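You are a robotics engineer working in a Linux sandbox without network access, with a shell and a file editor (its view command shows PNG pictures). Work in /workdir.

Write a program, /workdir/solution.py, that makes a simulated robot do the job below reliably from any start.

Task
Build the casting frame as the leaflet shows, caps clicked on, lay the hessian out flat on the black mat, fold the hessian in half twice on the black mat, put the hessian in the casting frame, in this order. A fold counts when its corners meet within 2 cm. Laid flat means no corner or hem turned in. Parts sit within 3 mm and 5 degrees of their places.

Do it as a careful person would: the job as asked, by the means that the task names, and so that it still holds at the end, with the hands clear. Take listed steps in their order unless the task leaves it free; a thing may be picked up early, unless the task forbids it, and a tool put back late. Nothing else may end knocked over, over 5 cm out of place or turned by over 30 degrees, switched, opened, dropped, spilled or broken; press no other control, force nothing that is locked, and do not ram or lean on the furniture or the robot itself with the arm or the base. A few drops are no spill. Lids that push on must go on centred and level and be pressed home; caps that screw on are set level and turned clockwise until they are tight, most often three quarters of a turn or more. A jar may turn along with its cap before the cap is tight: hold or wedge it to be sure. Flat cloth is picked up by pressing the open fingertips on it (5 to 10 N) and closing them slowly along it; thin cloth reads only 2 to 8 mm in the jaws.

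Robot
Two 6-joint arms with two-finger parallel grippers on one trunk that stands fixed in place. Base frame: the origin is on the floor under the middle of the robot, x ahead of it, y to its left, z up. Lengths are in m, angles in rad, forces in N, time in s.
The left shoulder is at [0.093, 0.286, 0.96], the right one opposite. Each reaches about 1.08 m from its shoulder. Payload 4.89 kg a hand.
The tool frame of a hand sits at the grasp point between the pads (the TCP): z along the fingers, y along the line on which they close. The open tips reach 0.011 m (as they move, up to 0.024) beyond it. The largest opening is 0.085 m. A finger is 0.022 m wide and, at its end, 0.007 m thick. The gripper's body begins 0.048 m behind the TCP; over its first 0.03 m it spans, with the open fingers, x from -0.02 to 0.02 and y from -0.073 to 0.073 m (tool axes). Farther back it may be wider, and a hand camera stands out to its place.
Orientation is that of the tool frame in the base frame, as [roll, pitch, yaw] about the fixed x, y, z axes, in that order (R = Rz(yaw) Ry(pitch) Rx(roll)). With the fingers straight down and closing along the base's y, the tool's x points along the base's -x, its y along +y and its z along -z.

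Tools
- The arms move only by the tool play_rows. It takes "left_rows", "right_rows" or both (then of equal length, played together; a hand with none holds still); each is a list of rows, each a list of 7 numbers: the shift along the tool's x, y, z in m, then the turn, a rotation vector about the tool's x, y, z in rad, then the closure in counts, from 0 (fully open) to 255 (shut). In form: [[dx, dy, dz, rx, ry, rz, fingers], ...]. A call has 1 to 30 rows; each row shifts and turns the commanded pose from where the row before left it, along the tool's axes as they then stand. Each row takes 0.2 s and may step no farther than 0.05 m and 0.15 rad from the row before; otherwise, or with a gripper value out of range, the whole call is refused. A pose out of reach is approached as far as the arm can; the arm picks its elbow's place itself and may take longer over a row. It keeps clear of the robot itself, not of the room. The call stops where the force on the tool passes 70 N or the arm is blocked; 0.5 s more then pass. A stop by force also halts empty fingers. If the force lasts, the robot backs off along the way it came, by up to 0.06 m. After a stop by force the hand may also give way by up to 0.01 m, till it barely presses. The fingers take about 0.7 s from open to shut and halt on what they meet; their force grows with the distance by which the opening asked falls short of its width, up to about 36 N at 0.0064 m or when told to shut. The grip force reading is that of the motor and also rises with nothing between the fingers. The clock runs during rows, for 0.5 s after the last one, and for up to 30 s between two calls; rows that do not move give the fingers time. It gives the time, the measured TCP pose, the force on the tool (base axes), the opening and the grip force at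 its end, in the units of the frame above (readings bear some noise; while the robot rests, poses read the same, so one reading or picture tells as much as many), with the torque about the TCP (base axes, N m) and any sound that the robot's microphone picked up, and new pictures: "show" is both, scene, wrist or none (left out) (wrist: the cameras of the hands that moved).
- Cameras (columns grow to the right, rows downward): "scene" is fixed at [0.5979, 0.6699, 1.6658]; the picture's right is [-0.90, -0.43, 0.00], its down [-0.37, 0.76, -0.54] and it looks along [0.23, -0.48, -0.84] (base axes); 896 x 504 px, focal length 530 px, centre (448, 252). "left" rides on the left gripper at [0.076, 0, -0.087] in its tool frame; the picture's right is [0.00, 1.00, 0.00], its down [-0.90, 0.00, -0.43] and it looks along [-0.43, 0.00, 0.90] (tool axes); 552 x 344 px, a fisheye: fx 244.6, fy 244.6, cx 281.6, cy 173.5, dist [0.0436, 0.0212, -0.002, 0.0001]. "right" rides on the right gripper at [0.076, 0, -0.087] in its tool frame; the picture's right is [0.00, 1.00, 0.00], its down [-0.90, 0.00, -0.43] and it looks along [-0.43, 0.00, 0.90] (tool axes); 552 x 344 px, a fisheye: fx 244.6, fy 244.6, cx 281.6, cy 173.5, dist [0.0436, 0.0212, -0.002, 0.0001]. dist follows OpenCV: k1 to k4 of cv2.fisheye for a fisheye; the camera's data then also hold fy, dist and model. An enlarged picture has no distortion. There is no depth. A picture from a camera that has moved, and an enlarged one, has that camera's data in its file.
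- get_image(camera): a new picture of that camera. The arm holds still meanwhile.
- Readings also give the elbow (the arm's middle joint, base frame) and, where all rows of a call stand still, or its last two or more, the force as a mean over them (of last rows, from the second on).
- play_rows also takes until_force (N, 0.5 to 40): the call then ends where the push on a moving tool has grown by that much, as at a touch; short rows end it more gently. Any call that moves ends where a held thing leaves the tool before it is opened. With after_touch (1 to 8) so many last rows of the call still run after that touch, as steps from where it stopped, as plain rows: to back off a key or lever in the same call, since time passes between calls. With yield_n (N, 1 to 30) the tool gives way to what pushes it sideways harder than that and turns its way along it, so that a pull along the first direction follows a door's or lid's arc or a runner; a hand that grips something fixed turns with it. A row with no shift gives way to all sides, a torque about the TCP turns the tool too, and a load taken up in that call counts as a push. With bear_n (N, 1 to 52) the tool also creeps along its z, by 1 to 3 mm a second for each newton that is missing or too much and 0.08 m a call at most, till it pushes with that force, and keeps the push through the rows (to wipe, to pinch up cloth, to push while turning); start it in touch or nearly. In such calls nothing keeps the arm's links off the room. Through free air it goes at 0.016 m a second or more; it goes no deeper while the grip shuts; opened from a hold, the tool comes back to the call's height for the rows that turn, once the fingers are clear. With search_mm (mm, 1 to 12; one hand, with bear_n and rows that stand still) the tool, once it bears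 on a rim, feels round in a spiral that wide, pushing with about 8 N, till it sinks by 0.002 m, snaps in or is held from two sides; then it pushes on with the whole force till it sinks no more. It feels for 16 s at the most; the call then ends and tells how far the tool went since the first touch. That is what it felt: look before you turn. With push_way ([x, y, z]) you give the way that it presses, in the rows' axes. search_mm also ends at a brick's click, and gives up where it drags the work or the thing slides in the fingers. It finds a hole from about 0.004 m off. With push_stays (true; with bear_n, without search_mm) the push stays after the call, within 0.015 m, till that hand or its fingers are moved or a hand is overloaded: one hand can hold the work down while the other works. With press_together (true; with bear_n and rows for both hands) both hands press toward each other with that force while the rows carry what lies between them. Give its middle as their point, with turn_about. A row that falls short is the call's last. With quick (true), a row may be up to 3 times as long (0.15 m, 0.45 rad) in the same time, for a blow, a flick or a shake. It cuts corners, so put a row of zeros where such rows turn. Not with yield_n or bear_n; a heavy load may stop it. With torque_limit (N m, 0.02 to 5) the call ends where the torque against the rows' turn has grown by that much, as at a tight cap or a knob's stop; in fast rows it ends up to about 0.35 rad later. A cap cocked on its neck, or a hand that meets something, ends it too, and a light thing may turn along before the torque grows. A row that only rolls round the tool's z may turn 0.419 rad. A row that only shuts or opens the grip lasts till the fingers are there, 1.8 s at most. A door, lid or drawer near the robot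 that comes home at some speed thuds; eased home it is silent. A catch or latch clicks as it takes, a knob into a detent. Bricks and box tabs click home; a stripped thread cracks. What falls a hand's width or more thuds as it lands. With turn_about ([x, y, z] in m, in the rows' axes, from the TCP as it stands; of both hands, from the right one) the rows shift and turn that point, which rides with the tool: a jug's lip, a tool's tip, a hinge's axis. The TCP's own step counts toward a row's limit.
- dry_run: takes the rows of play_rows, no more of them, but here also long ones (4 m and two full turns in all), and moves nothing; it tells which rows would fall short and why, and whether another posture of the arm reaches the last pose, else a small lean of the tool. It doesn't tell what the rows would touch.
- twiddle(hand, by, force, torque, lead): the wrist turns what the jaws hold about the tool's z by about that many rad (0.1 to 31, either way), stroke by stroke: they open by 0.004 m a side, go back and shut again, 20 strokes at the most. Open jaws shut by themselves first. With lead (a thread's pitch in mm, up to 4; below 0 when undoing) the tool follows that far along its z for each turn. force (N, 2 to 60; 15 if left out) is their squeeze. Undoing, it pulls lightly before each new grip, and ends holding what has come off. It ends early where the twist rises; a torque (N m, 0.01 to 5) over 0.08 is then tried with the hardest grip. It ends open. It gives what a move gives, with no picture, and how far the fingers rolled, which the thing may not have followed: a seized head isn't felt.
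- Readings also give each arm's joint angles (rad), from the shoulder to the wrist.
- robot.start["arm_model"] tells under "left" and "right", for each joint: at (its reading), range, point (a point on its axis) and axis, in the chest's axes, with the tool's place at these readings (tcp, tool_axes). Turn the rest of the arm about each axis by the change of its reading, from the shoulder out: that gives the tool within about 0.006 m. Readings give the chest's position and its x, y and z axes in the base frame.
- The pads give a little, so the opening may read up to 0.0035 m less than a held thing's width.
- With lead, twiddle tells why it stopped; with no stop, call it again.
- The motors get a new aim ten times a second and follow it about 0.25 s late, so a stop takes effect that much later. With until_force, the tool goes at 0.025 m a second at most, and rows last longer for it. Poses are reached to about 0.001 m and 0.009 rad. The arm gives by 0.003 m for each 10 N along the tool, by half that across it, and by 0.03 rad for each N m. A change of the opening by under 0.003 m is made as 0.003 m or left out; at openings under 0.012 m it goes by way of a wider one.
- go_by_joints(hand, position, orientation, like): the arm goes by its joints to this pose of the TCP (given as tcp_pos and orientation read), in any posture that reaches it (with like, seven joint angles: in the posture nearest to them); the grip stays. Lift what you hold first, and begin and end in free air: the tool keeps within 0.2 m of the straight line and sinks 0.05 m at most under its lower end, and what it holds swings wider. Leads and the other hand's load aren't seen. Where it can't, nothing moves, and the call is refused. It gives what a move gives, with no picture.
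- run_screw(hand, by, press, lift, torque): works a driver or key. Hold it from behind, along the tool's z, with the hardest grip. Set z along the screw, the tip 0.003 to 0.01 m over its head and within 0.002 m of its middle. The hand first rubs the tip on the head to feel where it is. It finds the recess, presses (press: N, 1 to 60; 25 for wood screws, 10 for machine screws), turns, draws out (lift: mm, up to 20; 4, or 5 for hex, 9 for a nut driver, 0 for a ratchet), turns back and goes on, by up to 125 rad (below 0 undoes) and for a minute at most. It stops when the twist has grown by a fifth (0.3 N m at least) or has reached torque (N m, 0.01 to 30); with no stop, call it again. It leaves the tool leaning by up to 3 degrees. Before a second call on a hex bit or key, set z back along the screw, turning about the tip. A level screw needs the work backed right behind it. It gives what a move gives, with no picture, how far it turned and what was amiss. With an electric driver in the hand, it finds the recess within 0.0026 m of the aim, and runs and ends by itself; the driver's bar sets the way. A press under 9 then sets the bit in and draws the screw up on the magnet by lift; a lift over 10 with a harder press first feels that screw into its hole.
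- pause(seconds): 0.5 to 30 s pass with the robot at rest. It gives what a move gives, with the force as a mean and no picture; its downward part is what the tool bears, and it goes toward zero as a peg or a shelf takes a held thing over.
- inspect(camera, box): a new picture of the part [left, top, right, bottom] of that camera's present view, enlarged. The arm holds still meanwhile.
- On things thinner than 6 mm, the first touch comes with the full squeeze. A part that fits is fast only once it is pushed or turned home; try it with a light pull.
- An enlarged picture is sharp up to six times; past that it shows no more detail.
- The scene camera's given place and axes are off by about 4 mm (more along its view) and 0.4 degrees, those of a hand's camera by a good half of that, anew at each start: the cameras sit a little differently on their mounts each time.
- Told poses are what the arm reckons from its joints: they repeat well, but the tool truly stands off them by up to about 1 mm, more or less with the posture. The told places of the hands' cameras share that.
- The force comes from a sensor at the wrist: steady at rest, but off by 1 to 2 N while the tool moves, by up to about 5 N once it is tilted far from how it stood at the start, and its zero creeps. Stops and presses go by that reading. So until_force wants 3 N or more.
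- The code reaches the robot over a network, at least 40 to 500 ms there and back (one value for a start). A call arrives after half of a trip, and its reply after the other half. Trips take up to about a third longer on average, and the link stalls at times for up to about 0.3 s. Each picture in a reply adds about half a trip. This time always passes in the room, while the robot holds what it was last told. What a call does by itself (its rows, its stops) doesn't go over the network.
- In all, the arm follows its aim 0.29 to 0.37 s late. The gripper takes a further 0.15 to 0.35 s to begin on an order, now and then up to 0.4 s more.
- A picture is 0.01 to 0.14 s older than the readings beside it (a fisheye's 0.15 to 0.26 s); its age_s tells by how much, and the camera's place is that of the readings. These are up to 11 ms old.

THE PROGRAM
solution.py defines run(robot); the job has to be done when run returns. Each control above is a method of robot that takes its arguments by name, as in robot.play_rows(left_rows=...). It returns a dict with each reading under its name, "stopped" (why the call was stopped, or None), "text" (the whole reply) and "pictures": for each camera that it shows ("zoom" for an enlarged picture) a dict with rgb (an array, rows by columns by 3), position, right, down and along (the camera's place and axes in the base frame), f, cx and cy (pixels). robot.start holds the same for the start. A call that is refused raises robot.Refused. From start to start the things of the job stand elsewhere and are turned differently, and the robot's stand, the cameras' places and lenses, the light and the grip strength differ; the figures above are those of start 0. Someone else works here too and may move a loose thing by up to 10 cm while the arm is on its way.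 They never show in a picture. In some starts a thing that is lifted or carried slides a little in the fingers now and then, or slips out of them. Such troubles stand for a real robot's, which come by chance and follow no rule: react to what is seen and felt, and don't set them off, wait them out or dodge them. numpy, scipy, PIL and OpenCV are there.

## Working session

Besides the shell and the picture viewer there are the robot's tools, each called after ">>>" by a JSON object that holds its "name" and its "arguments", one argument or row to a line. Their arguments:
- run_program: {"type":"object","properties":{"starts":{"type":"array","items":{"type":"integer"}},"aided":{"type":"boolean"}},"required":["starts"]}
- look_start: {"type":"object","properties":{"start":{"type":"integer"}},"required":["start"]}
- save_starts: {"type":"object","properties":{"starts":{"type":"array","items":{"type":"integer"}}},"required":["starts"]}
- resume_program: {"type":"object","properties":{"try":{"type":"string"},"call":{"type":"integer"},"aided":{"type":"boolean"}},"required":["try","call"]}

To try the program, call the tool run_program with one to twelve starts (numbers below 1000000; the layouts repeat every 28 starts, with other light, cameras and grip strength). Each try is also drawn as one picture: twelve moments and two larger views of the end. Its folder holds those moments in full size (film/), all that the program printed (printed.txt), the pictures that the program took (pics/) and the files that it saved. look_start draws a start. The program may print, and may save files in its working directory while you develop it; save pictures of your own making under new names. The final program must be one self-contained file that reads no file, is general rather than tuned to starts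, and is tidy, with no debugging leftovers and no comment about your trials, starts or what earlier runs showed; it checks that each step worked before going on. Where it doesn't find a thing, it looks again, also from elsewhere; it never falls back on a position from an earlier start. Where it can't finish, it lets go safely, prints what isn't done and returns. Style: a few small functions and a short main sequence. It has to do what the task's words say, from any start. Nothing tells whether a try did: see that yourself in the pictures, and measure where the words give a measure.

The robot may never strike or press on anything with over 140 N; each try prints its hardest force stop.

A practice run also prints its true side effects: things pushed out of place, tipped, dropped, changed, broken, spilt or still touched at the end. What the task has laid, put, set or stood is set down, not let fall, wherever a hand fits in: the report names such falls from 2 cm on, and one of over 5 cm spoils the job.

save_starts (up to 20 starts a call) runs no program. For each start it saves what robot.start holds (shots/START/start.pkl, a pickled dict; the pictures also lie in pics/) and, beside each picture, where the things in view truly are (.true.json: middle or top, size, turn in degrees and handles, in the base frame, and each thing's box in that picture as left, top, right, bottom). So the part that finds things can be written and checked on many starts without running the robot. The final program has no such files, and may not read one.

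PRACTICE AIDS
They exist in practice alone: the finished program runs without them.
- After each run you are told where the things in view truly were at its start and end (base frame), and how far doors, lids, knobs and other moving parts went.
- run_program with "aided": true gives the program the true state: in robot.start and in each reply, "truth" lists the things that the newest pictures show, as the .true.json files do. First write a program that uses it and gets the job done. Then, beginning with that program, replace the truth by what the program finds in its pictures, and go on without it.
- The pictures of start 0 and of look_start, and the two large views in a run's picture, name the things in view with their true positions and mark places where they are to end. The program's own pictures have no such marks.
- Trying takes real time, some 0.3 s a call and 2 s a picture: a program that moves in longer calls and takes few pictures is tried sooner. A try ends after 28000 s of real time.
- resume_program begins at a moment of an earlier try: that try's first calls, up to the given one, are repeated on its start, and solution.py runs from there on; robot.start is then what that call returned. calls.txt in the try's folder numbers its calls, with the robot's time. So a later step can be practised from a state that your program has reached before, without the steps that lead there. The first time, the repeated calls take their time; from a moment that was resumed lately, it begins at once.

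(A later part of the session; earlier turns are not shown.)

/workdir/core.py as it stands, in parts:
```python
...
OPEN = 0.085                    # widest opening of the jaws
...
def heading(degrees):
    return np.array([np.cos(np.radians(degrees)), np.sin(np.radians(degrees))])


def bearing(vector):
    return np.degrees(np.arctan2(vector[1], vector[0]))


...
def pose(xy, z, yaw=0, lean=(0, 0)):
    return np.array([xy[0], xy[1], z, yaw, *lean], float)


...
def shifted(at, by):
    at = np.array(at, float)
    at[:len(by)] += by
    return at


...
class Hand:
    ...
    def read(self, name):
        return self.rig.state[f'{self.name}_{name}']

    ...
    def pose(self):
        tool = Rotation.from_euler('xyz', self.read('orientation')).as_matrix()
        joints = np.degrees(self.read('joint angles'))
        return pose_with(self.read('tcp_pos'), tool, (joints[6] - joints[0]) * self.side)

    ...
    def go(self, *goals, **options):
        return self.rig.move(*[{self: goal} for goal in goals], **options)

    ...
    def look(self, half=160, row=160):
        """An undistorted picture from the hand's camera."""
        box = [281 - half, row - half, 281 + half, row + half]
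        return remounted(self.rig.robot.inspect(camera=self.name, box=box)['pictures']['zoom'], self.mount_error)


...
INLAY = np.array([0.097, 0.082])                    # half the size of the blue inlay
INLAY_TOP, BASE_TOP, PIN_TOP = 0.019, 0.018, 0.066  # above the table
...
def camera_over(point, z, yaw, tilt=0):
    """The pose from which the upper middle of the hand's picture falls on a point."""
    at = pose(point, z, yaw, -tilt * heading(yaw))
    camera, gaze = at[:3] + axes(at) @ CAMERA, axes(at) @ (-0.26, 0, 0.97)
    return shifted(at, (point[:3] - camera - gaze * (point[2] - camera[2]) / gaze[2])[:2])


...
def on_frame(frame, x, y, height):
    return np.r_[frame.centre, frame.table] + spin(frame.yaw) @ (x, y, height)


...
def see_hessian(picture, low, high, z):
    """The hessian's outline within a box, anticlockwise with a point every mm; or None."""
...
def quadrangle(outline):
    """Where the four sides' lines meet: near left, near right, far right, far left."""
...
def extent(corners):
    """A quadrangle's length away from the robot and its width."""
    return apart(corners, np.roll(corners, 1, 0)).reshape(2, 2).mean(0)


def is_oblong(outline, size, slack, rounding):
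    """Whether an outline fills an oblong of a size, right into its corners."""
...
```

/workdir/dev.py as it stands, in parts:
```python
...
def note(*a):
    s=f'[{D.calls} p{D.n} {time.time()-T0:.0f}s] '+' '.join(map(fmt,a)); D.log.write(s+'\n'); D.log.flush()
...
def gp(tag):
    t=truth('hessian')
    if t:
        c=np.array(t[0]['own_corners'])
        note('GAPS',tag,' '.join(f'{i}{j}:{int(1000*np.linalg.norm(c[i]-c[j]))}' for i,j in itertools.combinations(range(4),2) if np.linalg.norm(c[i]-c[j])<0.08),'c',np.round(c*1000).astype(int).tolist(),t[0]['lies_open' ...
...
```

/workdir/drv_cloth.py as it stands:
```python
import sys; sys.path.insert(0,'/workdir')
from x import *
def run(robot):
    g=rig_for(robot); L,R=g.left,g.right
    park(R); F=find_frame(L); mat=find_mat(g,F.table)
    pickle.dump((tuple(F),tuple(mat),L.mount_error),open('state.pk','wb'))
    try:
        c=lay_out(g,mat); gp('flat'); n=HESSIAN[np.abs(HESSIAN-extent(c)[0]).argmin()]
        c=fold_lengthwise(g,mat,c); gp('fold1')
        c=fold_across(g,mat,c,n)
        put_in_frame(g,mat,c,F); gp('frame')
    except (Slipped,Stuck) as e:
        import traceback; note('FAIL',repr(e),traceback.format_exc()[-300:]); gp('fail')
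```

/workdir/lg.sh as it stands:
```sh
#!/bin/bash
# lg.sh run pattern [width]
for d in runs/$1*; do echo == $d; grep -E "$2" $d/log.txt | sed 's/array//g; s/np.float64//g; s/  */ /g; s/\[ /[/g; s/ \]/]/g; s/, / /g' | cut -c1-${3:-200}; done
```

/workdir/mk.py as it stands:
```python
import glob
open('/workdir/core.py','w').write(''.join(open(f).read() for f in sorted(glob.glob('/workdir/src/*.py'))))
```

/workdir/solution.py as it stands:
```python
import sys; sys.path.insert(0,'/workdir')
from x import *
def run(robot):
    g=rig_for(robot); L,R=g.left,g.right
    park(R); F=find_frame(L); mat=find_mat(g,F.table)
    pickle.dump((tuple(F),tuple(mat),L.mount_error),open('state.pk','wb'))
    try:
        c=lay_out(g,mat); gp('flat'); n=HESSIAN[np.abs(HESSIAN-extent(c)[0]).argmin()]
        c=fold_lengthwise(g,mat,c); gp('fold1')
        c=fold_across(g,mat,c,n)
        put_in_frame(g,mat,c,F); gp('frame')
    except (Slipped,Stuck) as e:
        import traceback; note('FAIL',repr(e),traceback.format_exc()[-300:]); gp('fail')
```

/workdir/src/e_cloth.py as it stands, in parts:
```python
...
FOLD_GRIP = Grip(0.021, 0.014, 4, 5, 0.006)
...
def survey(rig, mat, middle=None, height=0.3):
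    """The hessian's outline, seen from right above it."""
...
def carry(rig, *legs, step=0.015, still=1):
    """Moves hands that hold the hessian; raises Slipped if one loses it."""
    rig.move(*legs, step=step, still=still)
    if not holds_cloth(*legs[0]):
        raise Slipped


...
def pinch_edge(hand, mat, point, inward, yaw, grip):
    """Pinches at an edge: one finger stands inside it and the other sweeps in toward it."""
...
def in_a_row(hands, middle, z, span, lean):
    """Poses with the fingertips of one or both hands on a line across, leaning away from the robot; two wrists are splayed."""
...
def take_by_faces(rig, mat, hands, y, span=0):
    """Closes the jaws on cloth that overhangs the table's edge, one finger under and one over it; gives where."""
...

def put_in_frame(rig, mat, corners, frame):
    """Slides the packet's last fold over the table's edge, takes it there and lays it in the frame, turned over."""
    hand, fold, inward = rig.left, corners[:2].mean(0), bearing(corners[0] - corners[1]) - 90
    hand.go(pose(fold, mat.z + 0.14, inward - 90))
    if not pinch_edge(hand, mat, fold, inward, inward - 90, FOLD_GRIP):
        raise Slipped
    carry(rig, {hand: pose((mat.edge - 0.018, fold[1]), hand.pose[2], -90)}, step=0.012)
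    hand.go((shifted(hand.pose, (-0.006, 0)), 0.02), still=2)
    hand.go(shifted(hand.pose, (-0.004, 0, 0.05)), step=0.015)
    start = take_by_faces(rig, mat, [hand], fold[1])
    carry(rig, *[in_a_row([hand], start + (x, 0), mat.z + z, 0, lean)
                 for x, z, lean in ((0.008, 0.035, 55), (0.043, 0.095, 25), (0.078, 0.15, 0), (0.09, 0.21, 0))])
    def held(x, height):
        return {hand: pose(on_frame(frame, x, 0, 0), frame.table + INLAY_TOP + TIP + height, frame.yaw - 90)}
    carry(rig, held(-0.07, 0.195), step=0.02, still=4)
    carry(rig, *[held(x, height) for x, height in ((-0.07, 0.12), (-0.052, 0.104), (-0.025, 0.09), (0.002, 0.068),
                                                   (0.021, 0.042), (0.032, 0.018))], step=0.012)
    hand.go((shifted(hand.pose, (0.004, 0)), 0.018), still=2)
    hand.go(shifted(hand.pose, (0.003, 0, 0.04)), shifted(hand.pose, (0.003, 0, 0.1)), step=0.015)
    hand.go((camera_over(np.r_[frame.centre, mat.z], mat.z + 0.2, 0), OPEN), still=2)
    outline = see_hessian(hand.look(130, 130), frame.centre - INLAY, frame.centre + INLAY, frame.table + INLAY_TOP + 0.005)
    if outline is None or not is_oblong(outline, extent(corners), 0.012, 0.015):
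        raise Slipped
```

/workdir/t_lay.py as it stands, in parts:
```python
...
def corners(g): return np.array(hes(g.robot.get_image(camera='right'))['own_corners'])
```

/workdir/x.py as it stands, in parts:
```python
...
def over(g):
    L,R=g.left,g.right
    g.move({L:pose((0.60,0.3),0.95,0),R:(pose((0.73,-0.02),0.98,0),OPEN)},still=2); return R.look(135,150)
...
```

>>> {"name": "run_program", "arguments": {
  "starts": [48,49,50,51,52,53],
  "aided": true
}}

```text
start 48: the program ran to its end; ended at 287 s after 109 calls; force stops 0; side effects: none; picture: runs/068_start48/film.png
truly, at the start (base frame, m): long fence middle [0.943, 0.307, 0.758], turned -85.0 degrees; short fence middle [0.982, 0.033, 0.758], turned -92.0 degrees; long fence middle [1.016, 0.297, 0.758], turned -94.0 degrees; short fence middle [1.03, 0.02, 0.758], turned -90.0 degrees; pin cap middle [0.726, 0.473, 0.749], turned -5.0 degrees; pin cap middle [0.664, 0.466, 0.749], turned -34.0 degrees; pin cap middle [0.803, 0.48, 0.749], turned -33.0 degrees; pin cap middle [0.958, 0.467, 0.749], turned -16.0 degrees; hessian middle [0.782, -0.016, 0.759], its own corners [[0.764, 0.093, 0.743], [0.796, -0.004, 0.743], [0.867, -0.114, 0.743], [0.679, -0.031, 0.743]], 35% lying open; black mat top [0.785, -0.015, 0.742], turned -90.0 degrees; casting frame top [0.77, 0.305, 0.761], turned -90.0 degrees; red peg middle [0.79, -0.26, 0.748], turned -95.0 degrees
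truly, at the end (base frame, m): long fence middle [0.943, 0.307, 0.758], turned -85.0 degrees; short fence middle [0.982, 0.033, 0.758], turned -92.0 degrees; long fence middle [1.016, 0.297, 0.758], turned -94.0 degrees; short fence middle [1.03, 0.02, 0.758], turned -90.0 degrees; pin cap middle [0.726, 0.473, 0.749], turned -5.0 degrees; pin cap middle [0.664, 0.466, 0.749], turned -34.0 degrees; pin cap middle [0.803, 0.48, 0.749], turned -33.0 degrees; pin cap middle [0.958, 0.467, 0.749], turned -16.0 degrees; hessian middle [0.778, 0.304, 0.766], its own corners [[0.703, 0.358, 0.766], [0.7, 0.355, 0.766], [0.731, 0.364, 0.763], [0.706, 0.355, 0.764]], 27% lying open; black mat top [0.785, -0.015, 0.742], turned -90.0 degrees; casting frame top [0.77, 0.305, 0.761], turned -90.0 degrees; red peg middle [0.79, -0.26, 0.748], turned -95.0 degrees; yellow peg middle [0.85, -0.26, 0.748], turned -86.0 degrees; casting frame leaflet middle [1.172, 0.236, 0.873], turned -86.0 degrees; grey t-shirt middle [0.894, -0.53, 0.742], its own corners (two of the hem, then the upper outer ends) [[0.634, -0.712, 0.742], [0.634, -0.348, 0.743], [1.021, -0.255, 0.743], [1.021, -0.805, 0.743]], the middle of its top edge [1.118, -0.53, 0.742], 100% lying open

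start 49: the program ran to its end; ended at 289 s after 109 calls; force stops 0; side effects: none; picture: runs/068_start49/film.png
truly, at the start (base frame, m): long fence middle [0.946, 0.31, 0.758], turned -91.0 degrees; short fence middle [0.978, 0.024, 0.758], turned -88.0 degrees; long fence middle [1.039, 0.287, 0.758], turned -100.0 degrees; short fence middle [1.049, 0.033, 0.758], turned -98.0 degrees; pin cap middle [0.649, 0.495, 0.749], turned 20.0 degrees; pin cap middle [0.707, 0.483, 0.749], turned 19.0 degrees; pin cap middle [0.924, 0.462, 0.749], turned -29.0 degrees; pin cap middle [0.762, 0.505, 0.749], turned 15.0 degrees; hessian middle [0.782, -0.016, 0.759], its own corners [[0.764, 0.093, 0.743], [0.796, -0.004, 0.743], [0.867, -0.114, 0.743], [0.679, -0.031, 0.743]], 35% lying open; black mat top [0.785, -0.015, 0.742], turned -90.0 degrees; casting frame top [0.77, 0.305, 0.761], turned -90.0 degrees
truly, at the end (base frame, m): long fence middle [0.946, 0.31, 0.758], turned -91.0 degrees; short fence middle [0.978, 0.024, 0.758], turned -88.0 degrees; long fence middle [1.039, 0.287, 0.758], turned -100.0 degrees; short fence middle [1.049, 0.033, 0.758], turned -98.0 degrees; pin cap middle [0.649, 0.495, 0.749], turned 20.0 degrees; pin cap middle [0.707, 0.483, 0.749], turned 19.0 degrees; pin cap middle [0.924, 0.462, 0.749], turned -29.0 degrees; pin cap middle [0.762, 0.505, 0.749], turned 15.0 degrees; hessian middle [0.772, 0.309, 0.769], its own corners [[0.687, 0.358, 0.762], [0.687, 0.357, 0.764], [0.733, 0.366, 0.762], [0.735, 0.323, 0.762]], 28% lying open; black mat top [0.785, -0.015, 0.742], turned -90.0 degrees; casting frame top [0.77, 0.305, 0.761], turned -90.0 degrees; red peg middle [0.79, -0.26, 0.748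], turned -95.0 degrees; yellow peg middle [0.85, -0.26, 0.748], turned -86.0 degrees; grey t-shirt middle [0.894, -0.53, 0.742], its own corners (two of the hem, then the upper outer ends) [[0.634, -0.712, 0.742], [0.634, -0.348, 0.743], [1.021, -0.255, 0.743], [1.021, -0.805, 0.743]], the middle of its top edge [1.118, -0.53, 0.742], 100% lying open; casting frame leaflet middle [1.19, 0.276, 0.873], turned -89.0 degrees

start 50: the program ran to its end; ended at 278 s after 109 calls; force stops 0; side effects: none; picture: runs/068_start50/film.png
truly, at the start (base frame, m): long fence middle [0.945, 0.285, 0.759], turned -90.0 degrees; short fence middle [0.98, 0.02, 0.758], turned -90.0 degrees; long fence middle [0.994, 0.323, 0.758], turned -95.0 degrees; short fence middle [1.017, 0.07, 0.758], turned -91.0 degrees; pin cap middle [0.737, 0.504, 0.749], turned -19.0 degrees; pin cap middle [0.796, 0.505, 0.749], turned -7.0 degrees; pin cap middle [0.924, 0.448, 0.749], turned 22.0 degrees; pin cap middle [0.876, 0.487, 0.749], turned 9.0 degrees; hessian middle [0.782, -0.016, 0.759], its own corners [[0.764, 0.093, 0.743], [0.796, -0.004, 0.743], [0.867, -0.114, 0.743], [0.679, -0.031, 0.743]], 35% lying open; black mat top [0.785, -0.015, 0.742], turned -90.0 degrees; casting frame top [0.77, 0.305, 0.761], turned -90.0 degrees; red peg middle [0.79, -0.26, 0.748], turned -95.0 degrees; yellow peg middle [0.85, -0.26, 0.748], turned -86.0 degrees
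truly, at the end (base frame, m): long fence middle [0.945, 0.285, 0.759], turned -90.0 degrees; short fence middle [0.98, 0.02, 0.758], turned -90.0 degrees; long fence middle [0.994, 0.323, 0.758], turned -95.0 degrees; short fence middle [1.017, 0.07, 0.758], turned -91.0 degrees; pin cap middle [0.737, 0.504, 0.749], turned -19.0 degrees; pin cap middle [0.796, 0.505, 0.749], turned -7.0 degrees; pin cap middle [0.924, 0.448, 0.749], turned 22.0 degrees; pin cap middle [0.876, 0.487, 0.749], turned 9.0 degrees; hessian middle [0.753, 0.283, 0.779], its own corners [[0.64, 0.2, 0.764], [0.694, 0.343, 0.762], [0.759, 0.367, 0.762], [0.747, 0.283, 0.762]], 31% lying open; black mat top [0.785, -0.015, 0.742], turned -90.0 degrees; casting frame top [0.77, 0.305, 0.761], turned -90.0 degrees; red peg middle [0.79, -0.26, 0.748], turned -95.0 degrees; yellow peg middle [0.85, -0.26, 0.748], turned -86.0 degrees; casting frame leaflet middle [1.171, 0.286, 0.873], turned -85.0 degrees; grey t-shirt middle [0.894, -0.53, 0.742], its own corners (two of the hem, then the upper outer ends) [[0.634, -0.712, 0.742], [0.634, -0.348, 0.743], [1.021, -0.255, 0.743], [1.021, -0.805, 0.743]], the middle of its top edge [1.118, -0.53, 0.742], 100% lying open

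start 51: the program ran to its end; ended at 268 s after 109 calls; force stops 0; side effects: none; picture: runs/068_start51/film.png
truly, at the start (base frame, m): long fence middle [0.957, 0.294, 0.758], turned -91.0 degrees; short fence middle [0.988, 0.007, 0.758], turned -88.0 degrees; long fence middle [1.03, 0.302, 0.758], turned -77.0 degrees; short fence middle [1.043, 0.05, 0.758], turned -97.0 degrees; pin cap middle [0.669, 0.47, 0.749], turned 22.0 degrees; pin cap middle [0.761, 0.466, 0.749], turned 4.0 degrees; pin cap middle [0.848, 0.503, 0.749], turned -32.0 degrees; pin cap middle [0.844, 0.463, 0.749], turned -19.0 degrees; hessian middle [0.782, -0.016, 0.759], its own corners [[0.764, 0.093, 0.743], [0.796, -0.004, 0.743], [0.867, -0.114, 0.743], [0.679, -0.031, 0.743]], 35% lying open; black mat top [0.785, -0.015, 0.742], turned -90.0 degrees; casting frame top [0.77, 0.305, 0.761], turned -90.0 degrees
truly, at the end (base frame, m): long fence middle [0.957, 0.294, 0.758], turned -91.0 degrees; short fence middle [0.988, 0.007, 0.758], turned -88.0 degrees; long fence middle [1.03, 0.302, 0.758], turned -77.0 degrees; short fence middle [1.043, 0.05, 0.758], turned -97.0 degrees; pin cap middle [0.669, 0.47, 0.749], turned 22.0 degrees; pin cap middle [0.761, 0.466, 0.749], turned 4.0 degrees; pin cap middle [0.848, 0.503, 0.749], turned -32.0 degrees; pin cap middle [0.844, 0.463, 0.749], turned -19.0 degrees; hessian middle [0.786, 0.312, 0.768], its own corners [[0.705, 0.362, 0.762], [0.697, 0.353, 0.763], [0.739, 0.366, 0.762], [0.736, 0.36, 0.765]], 27% lying open; black mat top [0.785, -0.015, 0.742], turned -90.0 degrees; casting frame top [0.77, 0.305, 0.761], turned -90.0 degrees; red peg middle [0.79, -0.26, 0.748], turned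 -95.0 degrees; yellow peg middle [0.85, -0.26, 0.748], turned -86.0 degrees; grey t-shirt middle [0.894, -0.53, 0.742], its own corners (two of the hem, then the upper outer ends) [[0.634, -0.712, 0.742], [0.634, -0.348, 0.743], [1.021, -0.255, 0.743], [1.021, -0.805, 0.743]], the middle of its top edge [1.118, -0.53, 0.742], 100% lying open; casting frame leaflet middle [1.189, 0.221, 0.873], turned -90.0 degrees

start 52: the program ran to its end; ended at 254 s after 109 calls; force stops 0; side effects: none; picture: runs/068_start52/film.png
truly, at the start (base frame, m): long fence middle [0.955, 0.317, 0.758], turned -91.0 degrees; short fence middle [0.975, 0.02, 0.758], turned -88.0 degrees; long fence middle [1.025, 0.269, 0.758], turned -80.0 degrees; short fence middle [1.022, 0.012, 0.758], turned -91.0 degrees; pin cap middle [0.722, 0.496, 0.749], turned -29.0 degrees; pin cap middle [0.826, 0.505, 0.749], turned -25.0 degrees; pin cap middle [0.813, 0.452, 0.749], turned -10.0 degrees; pin cap middle [0.915, 0.48, 0.749], turned 24.0 degrees; hessian middle [0.782, -0.016, 0.759], its own corners [[0.764, 0.093, 0.743], [0.796, -0.004, 0.743], [0.867, -0.114, 0.743], [0.679, -0.031, 0.743]], 35% lying open; black mat top [0.785, -0.015, 0.742], turned -90.0 degrees; casting frame top [0.77, 0.305, 0.761], turned -90.0 degrees; red peg middle [0.79, -0.26, 0.748], turned -95.0 degrees; yellow peg middle [0.85, -0.26, 0.748], turned -86.0 degrees
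truly, at the end (base frame, m): long fence middle [0.955, 0.317, 0.758], turned -91.0 degrees; short fence middle [0.975, 0.02, 0.758], turned -88.0 degrees; long fence middle [1.025, 0.269, 0.758], turned -80.0 degrees; short fence middle [1.022, 0.012, 0.758], turned -91.0 degrees; pin cap middle [0.722, 0.496, 0.749], turned -29.0 degrees; pin cap middle [0.826, 0.505, 0.749], turned -25.0 degrees; pin cap middle [0.813, 0.452, 0.749], turned -10.0 degrees; pin cap middle [0.915, 0.48, 0.749], turned 24.0 degrees; hessian middle [0.775, 0.306, 0.77], its own corners [[0.707, 0.368, 0.763], [0.704, 0.358, 0.763], [0.749, 0.365, 0.762], [0.715, 0.352, 0.762]], 26% lying open; black mat top [0.785, -0.015, 0.742], turned -90.0 degrees; casting frame top [0.77, 0.305, 0.761], turned -90.0 degrees; red peg middle [0.79, -0.26, 0.748], turned -95.0 degrees; yellow peg middle [0.85, -0.26, 0.748], turned -86.0 degrees; casting frame leaflet middle [1.169, 0.231, 0.873], turned -89.0 degrees; grey t-shirt middle [0.894, -0.53, 0.742], its own corners (two of the hem, then the upper outer ends) [[0.634, -0.712, 0.742], [0.634, -0.348, 0.743], [1.021, -0.255, 0.743], [1.021, -0.805, 0.743]], the middle of its top edge [1.118, -0.53, 0.742], 100% lying open

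start 53: the program ran to its end; ended at 256 s after 109 calls; force stops 0; side effects: none; picture: runs/068_start53/film.png
truly, at the start (base frame, m): long fence middle [0.945, 0.285, 0.759], turned -90.0 degrees; short fence middle [0.98, 0.02, 0.758], turned -90.0 degrees; long fence middle [1.0, 0.31, 0.758], turned -94.0 degrees; short fence middle [1.04, 0.059, 0.758], turned -89.0 degrees; pin cap middle [0.699, 0.458, 0.749], turned 6.0 degrees; pin cap middle [0.787, 0.507, 0.749], turned 14.0 degrees; pin cap middle [0.894, 0.469, 0.749], turned -1.0 degrees; pin cap middle [0.739, 0.452, 0.749], turned 21.0 degrees; hessian middle [0.782, -0.016, 0.759], its own corners [[0.764, 0.093, 0.743], [0.796, -0.004, 0.743], [0.867, -0.114, 0.743], [0.679, -0.031, 0.743]], 35% lying open; black mat top [0.785, -0.015, 0.742], turned -90.0 degrees; casting frame top [0.77, 0.305, 0.761], turned -90.0 degrees; red peg middle [0.79, -0.26, 0.748], turned -95.0 degrees
truly, at the end (base frame, m): long fence middle [0.945, 0.285, 0.759], turned -90.0 degrees; short fence middle [0.98, 0.02, 0.758], turned -90.0 degrees; long fence middle [1.0, 0.31, 0.758], turned -94.0 degrees; short fence middle [1.04, 0.059, 0.758], turned -89.0 degrees; pin cap middle [0.699, 0.458, 0.749], turned 6.0 degrees; pin cap middle [0.787, 0.507, 0.749], turned 14.0 degrees; pin cap middle [0.894, 0.469, 0.749], turned -1.0 degrees; pin cap middle [0.739, 0.452, 0.749], turned 21.0 degrees; hessian middle [0.785, 0.311, 0.773], its own corners [[0.732, 0.372, 0.764], [0.717, 0.364, 0.763], [0.764, 0.37, 0.762], [0.745, 0.366, 0.762]], 21% lying open; black mat top [0.785, -0.015, 0.742], turned -90.0 degrees; casting frame top [0.77, 0.305, 0.761], turned -90.0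 degrees; red peg middle [0.79, -0.26, 0.748], turned -95.0 degrees; yellow peg middle [0.85, -0.26, 0.748], turned -86.0 degrees; grey t-shirt middle [0.894, -0.53, 0.742], its own corners (two of the hem, then the upper outer ends) [[0.634, -0.712, 0.742], [0.634, -0.348, 0.743], [1.021, -0.255, 0.743], [1.021, -0.805, 0.743]], the middle of its top edge [1.118, -0.53, 0.742], 100% lying open; casting frame leaflet middle [1.18, 0.22, 0.873], turned -92.0 degrees
```

```bash
cd /workdir; ./lg.sh 068 'GAPS|excess|FAIL|\*|faces' 270 | sed -E 's/F\[[^]]*\] T\[[^]]*\]//g; s/[LR]\[[^]]*\]\[[^]]*\]//g' | cut -c1-160
```

```text
== runs/068_start48
[60 p11 183s] GAPS flat c [[909 88 743] [920 -167 743] [645 -178 743] [632 77 743]] 1.0000 0.7480
[77 p12 268s] GAPS fold1 01:2 23:5 c [[845 25 744] [846 23 743] [574 28 730] [570 28 734]] 0.5300 0.7490
[80 p12 281s] faces   w=0.012   w=0.0029
[90 p13 326s] excess 0.0038
[90 p13 326s] GAPS fold2 01:3 02:12 03:12 12:13 13:12 23:6 c [[838 28 744] [840 26 743] [839 25 756] [845 25 754]] 0.2700 0.7730
[102 p13 389s] faces   w=0.0048
[109 p14 448s] GAPS frame 01:4 02:28 03:4 12:32 13:6 23:26 c [[703 358 766] [700 355 766] [731 364 763] [706 355 764]] 0.2700 0.7810
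== runs/068_start49
[60 p11 180s] GAPS flat c [[913 85 743] [917 -173 743] [641 -176 746] [636 81 743]] 1.0000 0.7480
[77 p12 260s] GAPS fold1 01:2 23:6 c [[847 24 745] [847 23 743] [576 28 730] [572 27 735]] 0.5100 0.7490
[80 p12 287s] faces   w=0.003   w=0.0022
[90 p13 336s] excess 0.0011
[90 p13 336s] GAPS fold2 01:2 02:15 03:11 12:17 13:13 23:5 c [[847 25 745] [847 23 743] [835 28 755] [839 28 752]] 0.2700 0.7590
[102 p13 382s] faces   w=0.0033
[109 p14 437s] FAIL Slipped() Traceback (most recent call last): File "solution.py" line 11 in run put_in_frame(g,mat,c,F); gp('frame') ~~~~~~~~~~~~^^^^^^^^^^^ 
[109 p14 437s] GAPS fail 01:2 02:46 03:59 12:46 13:58 23:43 c [[687 358 762] [687 357 764] [733 366 762] [735 323 762]] 0.2800 0.7890
== runs/068_start50
[60 p11 184s] GAPS flat c [[907 106 743] [917 -149 743] [640 -159 743] [630 96 743]] 1.0000 0.7480
[66 p11 208s] * {'stopped': 'stopped in row 15 (left hand): the held thing left the tool; the commanded pose is now the measured one' 'stopped in row 15 (left h
[78 p12 263s] GAPS fold1 01:2 23:12 c [[847 23 745] [845 23 743] [573 20 728] [571 29 736]] 0.5200 0.7550
[81 p12 276s] faces   w=0.003   w=0.0022
[90 p13 316s] excess 0.0010
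[90 p13 316s] GAPS fold2 01:1 02:12 03:9 12:13 13:10 23:6 c [[841 24 744] [842 23 743] [841 20 756] [844 25 753]] 0.2700 0.7600
[102 p13 374s] faces   w=0.0141
[109 p14 436s] FAIL Slipped() Traceback (most recent call last): File "solution.py" line 11 in run put_in_frame(g,mat,c,F); gp('frame') ~~~~~~~~~~~~^^^^^^^^^^^ 
[109 p14 436s] GAPS fail 12:69 c [[640 200 764] [694 343 762] [759 367 762] [747 283 762]] 0.3100 0.8160
== runs/068_start51
[60 p11 170s] GAPS flat c [[903 108 743] [913 -147 743] [639 -156 743] [626 98 743]] 1.0000 0.7480
[77 p12 242s] GAPS fold1 01:2 23:2 c [[847 22 744] [848 20 743] [574 29 733] [572 29 735]] 0.5300 0.7500
[80 p12 262s] faces   w=0.0029   w=0.0032
[90 p13 305s] excess -0.0004
[90 p13 305s] GAPS fold2 01:3 02:11 03:8 12:13 13:9 23:5 c [[842 20 744] [844 18 743] [839 20 755] [843 20 752]] 0.2600 0.7730
[102 p13 362s] faces   w=0.0154
[109 p14 424s] FAIL Slipped() Traceback (most recent call last): File "solution.py" line 11 in run put_in_frame(g,mat,c,F); gp('frame') ~~~~~~~~~~~~^^^^^^^^^^^ 
[109 p14 424s] GAPS fail 01:12 02:34 03:31 12:43 13:39 23:7 c [[705 362 762] [697 353 763] [739 366 762] [736 360 765]] 0.2700 0.7910
== runs/068_start52
[60 p11 181s] GAPS flat c [[905 107 743] [913 -148 743] [636 -156 743] [628 97 744]] 1.0000 0.7480
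[66 p11 199s] * {'stopped': 'stopped in row 16 (right hand): the held thing left the tool; the commanded pose is now the measured one' 'stopped in row 16 (right
[78 p12 254s] GAPS fold1 01:3 23:7 c [[847 25 745] [845 24 743] [573 28 730] [570 29 737]] 0.5300 0.7500
[81 p12 270s] faces   w=0.0105   w=0.0024
[90 p13 318s] excess 0.0072
[90 p13 318s] GAPS fold2 01:3 02:13 03:12 12:14 13:13 23:5 c [[839 29 745] [839 26 743] [843 25 757] [847 26 754]] 0.2800 0.7620
[102 p13 385s] faces   w=0.015
[109 p14 434s] GAPS frame 01:10 02:42 03:17 12:45 13:12 23:36 c [[707 368 763] [704 358 763] [749 365 762] [715 352 762]] 0.2600 0.7860
== runs/068_start53
[60 p11 164s] GAPS flat c [[910 95 743] [919 -162 743] [644 -169 745] [634 84 744]] 1.0000 0.7490
[77 p12 226s] GAPS fold1 01:2 23:5 c [[845 25 745] [845 23 743] [575 28 729] [572 27 733]] 0.5200 0.7500
[80 p12 249s] faces   w=0.0028   w=0.0028
[90 p13 291s] excess 0.0012
[90 p13 291s] GAPS fold2 01:3 02:12 03:8 12:14 13:9 23:7 c [[840 26 744] [842 24 743] [834 26 755] [841 26 752]] 0.2600 0.7590
[102 p13 358s] faces   w=0.0084
[109 p14 436s] FAIL Slipped() Traceback (most recent call last): File "solution.py" line 11 in run put_in_frame(g,mat,c,F); gp('frame') ~~~~~~~~~~~~^^^^^^^^^^^ 
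[109 p14 436s] GAPS fail 01:17 02:32 03:14 12:47 13:28 23:19 c [[732 372 764] [717 364 763] [764 370 762] [745 366 762]] 0.2100 0.8160
```

```bash
cd /workdir; python3 - <<'EOF'
s=open('src/e_cloth.py').read()
a=s.index("def put_in_frame")
s=s[:a]+'''def slide_to_edge(rig, mat, corners):
    """Draws the packet by its last fold round a quarter turn, till its hems overhang the table's edge; gives its corners."""
    hand, fold, inward = rig.left, corners[:2].mean(0), bearing(corners[0] - corners[1]) - 90
    hand.go(pose(fold, mat.z + 0.14, inward - 90))
    if not pinch_edge(hand, mat, fold, inward, inward - 90, FOLD_GRIP):
        raise Slipped
    G(rig, 'pinched')
    start, radius = hand.pose, hand.pose[0] - mat.edge - 0.033
    carry(rig, *[{hand: pose(start[:2] + radius * (heading(90 + turn) - (0, 1)), start[2], turn - 90)} for turn in range(10, 91, 10)],
          step=0.012)
    G(rig, 'dragged')
    hand.go((shifted(hand.pose, (0, -0.006)), 0.02), still=2)
    hand.go(shifted(hand.pose, (0, -0.004, 0.05)), step=0.015)
    outline = survey(rig, mat, hand.pose[:2] + (0, 0.05), 0.19)
    gp('released')
    if not is_oblong(outline, extent(corners), 0.012, 0.015):
        note('NOT OBLONG')
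    return quadrangle(outline)


def put_in_frame(rig, mat, corners, frame, way):
    """Takes the packet by its overhanging hems and lays it in the frame, turned over."""
    hand = rig.left
    start = take_by_faces(rig, mat, [hand], corners[:2, 1].mean() + 0.006)
    G(rig, 'gripped')
    carry(rig, *[in_a_row([hand], start + (x, 0), mat.z + z, 0, lean)
                 for x, z, lean in ((0.008, 0.035, 55), (0.043, 0.095, 25), (0.078, 0.15, 0), (0.09, 0.21, 0))])
    def held(x, height, lean=0):
        return in_a_row([hand], on_frame(frame, way * x, 0.006, 0), frame.table + INLAY_TOP + height, 0, -way * lean)
    carry(rig, held(-0.07, 0.195), step=0.02, still=4)
    G(rig, 'hang')
    carry(rig, *[held(*at) for at in ((-0.07, 0.115), (-0.05, 0.1), (-0.02, 0.086), (0.01, 0.064, 8), (0.032, 0.038, 16), (0.045, 0.014, 20))],
          step=0.012)
    G(rig, 'down')
    hand.go((shifted(hand.pose, (way * 0.006, 0)), 0.018), still=2)
    hand.go(shifted(hand.pose, (way * 0.012, 0, 0.02)), shifted(hand.pose, (way * 0.02, 0, 0.1)), step=0.012)
    hand.go((camera_over(np.r_[frame.centre, mat.z], mat.z + 0.2, 0), OPEN), still=2)
    outline = see_hessian(hand.look(130, 130), frame.centre - INLAY, frame.centre + INLAY, frame.table + INLAY_TOP + 0.005)
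    if outline is None or not is_oblong(outline, extent(corners), 0.012, 0.015):
        raise Slipped
'''
open('src/e_cloth.py','w').write(s)
s=open('drv_cloth.py').read()
s=s.replace("put_in_frame(g,mat,c,F)","c=slide_to_edge(g,mat,c)\n        put_in_frame(g,mat,c,F,1-2*(int(os.getcwd()[-1])%2))")
open('drv_cloth.py','w').write(s)
EOF
cat >> dev.py <<'EOF'
def G(g,t): g.robot.get_image(camera='scene'); gp(t)
core.G=G
EOF
cp drv_cloth.py solution.py; python3 mk.py; python3 -c "import x"
```

```text
(no output)
```

>>> {"name": "run_program", "arguments": {
  "starts": [48,49,50,51,52,53],
  "aided": true
}}

```text
start 48: the program ran to its end; ended at 302 s after 117 calls; force stops 0; side effects: none; picture: runs/069_start48/film.png
truly, at the start (base frame, m): long fence middle [0.943, 0.307, 0.758], turned -85.0 degrees; short fence middle [0.982, 0.033, 0.758], turned -92.0 degrees; long fence middle [1.016, 0.297, 0.758], turned -94.0 degrees; short fence middle [1.03, 0.02, 0.758], turned -90.0 degrees; pin cap middle [0.726, 0.473, 0.749], turned -5.0 degrees; pin cap middle [0.664, 0.466, 0.749], turned -34.0 degrees; pin cap middle [0.803, 0.48, 0.749], turned -33.0 degrees; pin cap middle [0.958, 0.467, 0.749], turned -16.0 degrees; hessian middle [0.782, -0.016, 0.759], its own corners [[0.764, 0.093, 0.743], [0.796, -0.004, 0.743], [0.867, -0.114, 0.743], [0.679, -0.031, 0.743]], 35% lying open; black mat top [0.785, -0.015, 0.742], turned -90.0 degrees; casting frame top [0.77, 0.305, 0.761], turned -90.0 degrees; red peg middle [0.79, -0.26, 0.748], turned -95.0 degrees
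truly, at the end (base frame, m): long fence middle [0.943, 0.307, 0.758], turned -85.0 degrees; short fence middle [0.982, 0.033, 0.758], turned -92.0 degrees; long fence middle [1.016, 0.297, 0.758], turned -94.0 degrees; short fence middle [1.03, 0.02, 0.758], turned -90.0 degrees; pin cap middle [0.726, 0.473, 0.749], turned -5.0 degrees; pin cap middle [0.664, 0.466, 0.749], turned -34.0 degrees; pin cap middle [0.803, 0.48, 0.749], turned -33.0 degrees; pin cap middle [0.958, 0.467, 0.749], turned -16.0 degrees; hessian middle [0.786, 0.303, 0.765], its own corners [[0.838, 0.37, 0.769], [0.827, 0.37, 0.771], [0.854, 0.369, 0.764], [0.849, 0.373, 0.767]], 28% lying open; black mat top [0.785, -0.015, 0.742], turned -90.0 degrees; casting frame top [0.77, 0.305, 0.761], turned -90.0 degrees; red peg middle [0.79, -0.26, 0.748], turned -95.0 degrees; yellow peg middle [0.85, -0.26, 0.748], turned -86.0 degrees; grey t-shirt middle [0.894, -0.53, 0.742], its own corners (two of the hem, then the upper outer ends) [[0.634, -0.712, 0.742], [0.634, -0.348, 0.743], [1.021, -0.255, 0.743], [1.021, -0.805, 0.743]], the middle of its top edge [1.118, -0.53, 0.742], 100% lying open; casting frame leaflet middle [1.172, 0.236, 0.873], turned -86.0 degrees

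start 49: the program ran to its end; ended at 300 s after 117 calls; force stops 0; side effects: none; picture: runs/069_start49/film.png
truly, at the start (base frame, m): long fence middle [0.946, 0.31, 0.758], turned -91.0 degrees; short fence middle [0.978, 0.024, 0.758], turned -88.0 degrees; long fence middle [1.039, 0.287, 0.758], turned -100.0 degrees; short fence middle [1.049, 0.033, 0.758], turned -98.0 degrees; pin cap middle [0.649, 0.495, 0.749], turned 20.0 degrees; pin cap middle [0.707, 0.483, 0.749], turned 19.0 degrees; pin cap middle [0.924, 0.462, 0.749], turned -29.0 degrees; pin cap middle [0.762, 0.505, 0.749], turned 15.0 degrees; hessian middle [0.782, -0.016, 0.759], its own corners [[0.764, 0.093, 0.743], [0.796, -0.004, 0.743], [0.867, -0.114, 0.743], [0.679, -0.031, 0.743]], 35% lying open; black mat top [0.785, -0.015, 0.742], turned -90.0 degrees; casting frame top [0.77, 0.305, 0.761], turned -90.0 degrees
truly, at the end (base frame, m): long fence middle [0.946, 0.31, 0.758], turned -91.0 degrees; short fence middle [0.978, 0.024, 0.758], turned -88.0 degrees; long fence middle [1.039, 0.287, 0.758], turned -100.0 degrees; short fence middle [1.049, 0.033, 0.758], turned -98.0 degrees; pin cap middle [0.649, 0.495, 0.749], turned 20.0 degrees; pin cap middle [0.707, 0.483, 0.749], turned 19.0 degrees; pin cap middle [0.924, 0.462, 0.749], turned -29.0 degrees; pin cap middle [0.762, 0.505, 0.749], turned 15.0 degrees; hessian middle [0.72, 0.305, 0.771], its own corners [[0.7, 0.384, 0.763], [0.7, 0.379, 0.762], [0.625, 0.331, 0.759], [0.651, 0.347, 0.767]], 31% lying open; black mat top [0.785, -0.015, 0.742], turned -90.0 degrees; casting frame top [0.77, 0.305, 0.761], turned -90.0 degrees; red peg middle [0.79, -0.26, 0.748],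 turned -95.0 degrees; yellow peg middle [0.85, -0.26, 0.748], turned -86.0 degrees; grey t-shirt middle [0.894, -0.53, 0.742], its own corners (two of the hem, then the upper outer ends) [[0.634, -0.712, 0.742], [0.634, -0.348, 0.743], [1.021, -0.255, 0.743], [1.021, -0.805, 0.743]], the middle of its top edge [1.118, -0.53, 0.742], 100% lying open; casting frame leaflet middle [1.19, 0.276, 0.873], turned -89.0 degrees

start 50: the program ran to its end; ended at 400 s after 160 calls; force stops 0; side effects: none; picture: runs/069_start50/film.png
truly, at the start (base frame, m): long fence middle [0.945, 0.285, 0.759], turned -90.0 degrees; short fence middle [0.98, 0.02, 0.758], turned -90.0 degrees; long fence middle [0.994, 0.323, 0.758], turned -95.0 degrees; short fence middle [1.017, 0.07, 0.758], turned -91.0 degrees; pin cap middle [0.737, 0.504, 0.749], turned -19.0 degrees; pin cap middle [0.796, 0.505, 0.749], turned -7.0 degrees; pin cap middle [0.924, 0.448, 0.749], turned 22.0 degrees; pin cap middle [0.876, 0.487, 0.749], turned 9.0 degrees; hessian middle [0.782, -0.016, 0.759], its own corners [[0.764, 0.093, 0.743], [0.796, -0.004, 0.743], [0.867, -0.114, 0.743], [0.679, -0.031, 0.743]], 35% lying open; black mat top [0.785, -0.015, 0.742], turned -90.0 degrees; casting frame top [0.77, 0.305, 0.761], turned -90.0 degrees; red peg middle [0.79, -0.26, 0.748], turned -95.0 degrees; yellow peg middle [0.85, -0.26, 0.748], turned -86.0 degrees
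truly, at the end (base frame, m): long fence middle [0.945, 0.285, 0.759], turned -90.0 degrees; short fence middle [0.98, 0.02, 0.758], turned -90.0 degrees; long fence middle [0.994, 0.323, 0.758], turned -95.0 degrees; short fence middle [1.017, 0.07, 0.758], turned -91.0 degrees; pin cap middle [0.737, 0.504, 0.749], turned -19.0 degrees; pin cap middle [0.796, 0.505, 0.749], turned -7.0 degrees; pin cap middle [0.924, 0.448, 0.749], turned 22.0 degrees; pin cap middle [0.876, 0.487, 0.749], turned 9.0 degrees; hessian middle [0.794, 0.293, 0.768], its own corners [[0.845, 0.364, 0.767], [0.841, 0.361, 0.769], [0.873, 0.337, 0.762], [0.855, 0.357, 0.763]], 28% lying open; black mat top [0.785, -0.015, 0.742], turned -90.0 degrees; casting frame top [0.77, 0.305, 0.761], turned -90.0 degrees; red peg middle [0.79, -0.26, 0.748], turned -95.0 degrees; yellow peg middle [0.85, -0.26, 0.748], turned -86.0 degrees; casting frame leaflet middle [1.171, 0.286, 0.873], turned -85.0 degrees; grey t-shirt middle [0.894, -0.53, 0.742], its own corners (two of the hem, then the upper outer ends) [[0.634, -0.712, 0.742], [0.634, -0.348, 0.743], [1.021, -0.255, 0.743], [1.021, -0.805, 0.743]], the middle of its top edge [1.118, -0.53, 0.742], 100% lying open

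start 51: the program ran to its end; ended at 278 s after 117 calls; force stops 0; side effects: none; picture: runs/069_start51/film.png
truly, at the start (base frame, m): long fence middle [0.957, 0.294, 0.758], turned -91.0 degrees; short fence middle [0.988, 0.007, 0.758], turned -88.0 degrees; long fence middle [1.03, 0.302, 0.758], turned -77.0 degrees; short fence middle [1.043, 0.05, 0.758], turned -97.0 degrees; pin cap middle [0.669, 0.47, 0.749], turned 22.0 degrees; pin cap middle [0.761, 0.466, 0.749], turned 4.0 degrees; pin cap middle [0.848, 0.503, 0.749], turned -32.0 degrees; pin cap middle [0.844, 0.463, 0.749], turned -19.0 degrees; hessian middle [0.782, -0.016, 0.759], its own corners [[0.764, 0.093, 0.743], [0.796, -0.004, 0.743], [0.867, -0.114, 0.743], [0.679, -0.031, 0.743]], 35% lying open; black mat top [0.785, -0.015, 0.742], turned -90.0 degrees; casting frame top [0.77, 0.305, 0.761], turned -90.0 degrees
truly, at the end (base frame, m): long fence middle [0.957, 0.294, 0.758], turned -91.0 degrees; short fence middle [0.988, 0.007, 0.758], turned -88.0 degrees; long fence middle [1.03, 0.302, 0.758], turned -77.0 degrees; short fence middle [1.043, 0.05, 0.758], turned -97.0 degrees; pin cap middle [0.669, 0.47, 0.749], turned 22.0 degrees; pin cap middle [0.761, 0.466, 0.749], turned 4.0 degrees; pin cap middle [0.848, 0.503, 0.749], turned -32.0 degrees; pin cap middle [0.844, 0.463, 0.749], turned -19.0 degrees; hessian middle [0.757, 0.302, 0.765], its own corners [[0.699, 0.368, 0.764], [0.701, 0.367, 0.762], [0.704, 0.367, 0.774], [0.704, 0.373, 0.772]], 27% lying open; black mat top [0.785, -0.015, 0.742], turned -90.0 degrees; casting frame top [0.77, 0.305, 0.761], turned -90.0 degrees; red peg middle [0.79, -0.26, 0.748], turned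 -95.0 degrees; yellow peg middle [0.85, -0.26, 0.748], turned -86.0 degrees; grey t-shirt middle [0.894, -0.53, 0.742], its own corners (two of the hem, then the upper outer ends) [[0.634, -0.712, 0.742], [0.634, -0.348, 0.743], [1.021, -0.255, 0.743], [1.021, -0.805, 0.743]], the middle of its top edge [1.118, -0.53, 0.742], 100% lying open; casting frame leaflet middle [1.189, 0.221, 0.873], turned -90.0 degrees

start 52: the program ran to its end; ended at 263 s after 117 calls; force stops 0; side effects: none; picture: runs/069_start52/film.png
truly, at the start (base frame, m): long fence middle [0.955, 0.317, 0.758], turned -91.0 degrees; short fence middle [0.975, 0.02, 0.758], turned -88.0 degrees; long fence middle [1.025, 0.269, 0.758], turned -80.0 degrees; short fence middle [1.022, 0.012, 0.758], turned -91.0 degrees; pin cap middle [0.722, 0.496, 0.749], turned -29.0 degrees; pin cap middle [0.826, 0.505, 0.749], turned -25.0 degrees; pin cap middle [0.813, 0.452, 0.749], turned -10.0 degrees; pin cap middle [0.915, 0.48, 0.749], turned 24.0 degrees; hessian middle [0.782, -0.016, 0.759], its own corners [[0.764, 0.093, 0.743], [0.796, -0.004, 0.743], [0.867, -0.114, 0.743], [0.679, -0.031, 0.743]], 35% lying open; black mat top [0.785, -0.015, 0.742], turned -90.0 degrees; casting frame top [0.77, 0.305, 0.761], turned -90.0 degrees; red peg middle [0.79, -0.26, 0.748], turned -95.0 degrees; yellow peg middle [0.85, -0.26, 0.748], turned -86.0 degrees
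truly, at the end (base frame, m): long fence middle [0.955, 0.317, 0.758], turned -91.0 degrees; short fence middle [0.975, 0.02, 0.758], turned -88.0 degrees; long fence middle [1.025, 0.269, 0.758], turned -80.0 degrees; short fence middle [1.022, 0.012, 0.758], turned -91.0 degrees; pin cap middle [0.722, 0.496, 0.749], turned -29.0 degrees; pin cap middle [0.826, 0.505, 0.749], turned -25.0 degrees; pin cap middle [0.813, 0.452, 0.749], turned -10.0 degrees; pin cap middle [0.915, 0.48, 0.749], turned 24.0 degrees; hessian middle [0.785, 0.305, 0.765], its own corners [[0.838, 0.371, 0.767], [0.835, 0.37, 0.769], [0.847, 0.369, 0.762], [0.847, 0.374, 0.764]], 28% lying open; black mat top [0.785, -0.015, 0.742], turned -90.0 degrees; casting frame top [0.77, 0.305, 0.761], turned -90.0 degrees; red peg middle [0.79, -0.26, 0.748], turned -95.0 degrees; yellow peg middle [0.85, -0.26, 0.748], turned -86.0 degrees; casting frame leaflet middle [1.169, 0.231, 0.873], turned -89.0 degrees; grey t-shirt middle [0.894, -0.53, 0.742], its own corners (two of the hem, then the upper outer ends) [[0.634, -0.712, 0.742], [0.634, -0.348, 0.743], [1.021, -0.255, 0.743], [1.021, -0.805, 0.743]], the middle of its top edge [1.118, -0.53, 0.742], 100% lying open

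start 53: the program ran to its end; ended at 260 s after 117 calls; force stops 0; side effects: none; picture: runs/069_start53/film.png
truly, at the start (base frame, m): long fence middle [0.945, 0.285, 0.759], turned -90.0 degrees; short fence middle [0.98, 0.02, 0.758], turned -90.0 degrees; long fence middle [1.0, 0.31, 0.758], turned -94.0 degrees; short fence middle [1.04, 0.059, 0.758], turned -89.0 degrees; pin cap middle [0.699, 0.458, 0.749], turned 6.0 degrees; pin cap middle [0.787, 0.507, 0.749], turned 14.0 degrees; pin cap middle [0.894, 0.469, 0.749], turned -1.0 degrees; pin cap middle [0.739, 0.452, 0.749], turned 21.0 degrees; hessian middle [0.782, -0.016, 0.759], its own corners [[0.764, 0.093, 0.743], [0.796, -0.004, 0.743], [0.867, -0.114, 0.743], [0.679, -0.031, 0.743]], 35% lying open; black mat top [0.785, -0.015, 0.742], turned -90.0 degrees; casting frame top [0.77, 0.305, 0.761], turned -90.0 degrees; red peg middle [0.79, -0.26, 0.748], turned -95.0 degrees
truly, at the end (base frame, m): long fence middle [0.945, 0.285, 0.759], turned -90.0 degrees; short fence middle [0.98, 0.02, 0.758], turned -90.0 degrees; long fence middle [1.0, 0.31, 0.758], turned -94.0 degrees; short fence middle [1.04, 0.059, 0.758], turned -89.0 degrees; pin cap middle [0.699, 0.458, 0.749], turned 6.0 degrees; pin cap middle [0.787, 0.507, 0.749], turned 14.0 degrees; pin cap middle [0.894, 0.469, 0.749], turned -1.0 degrees; pin cap middle [0.739, 0.452, 0.749], turned 21.0 degrees; hessian middle [0.751, 0.305, 0.765], its own corners [[0.693, 0.369, 0.764], [0.695, 0.369, 0.762], [0.695, 0.37, 0.775], [0.694, 0.373, 0.772]], 27% lying open; black mat top [0.785, -0.015, 0.742], turned -90.0 degrees; casting frame top [0.77, 0.305, 0.761], turned -90.0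 degrees; red peg middle [0.79, -0.26, 0.748], turned -95.0 degrees; yellow peg middle [0.85, -0.26, 0.748], turned -86.0 degrees; grey t-shirt middle [0.894, -0.53, 0.742], its own corners (two of the hem, then the upper outer ends) [[0.634, -0.712, 0.742], [0.634, -0.348, 0.743], [1.021, -0.255, 0.743], [1.021, -0.805, 0.743]], the middle of its top edge [1.118, -0.53, 0.742], 100% lying open; casting frame leaflet middle [1.18, 0.22, 0.873], turned -92.0 degrees
```

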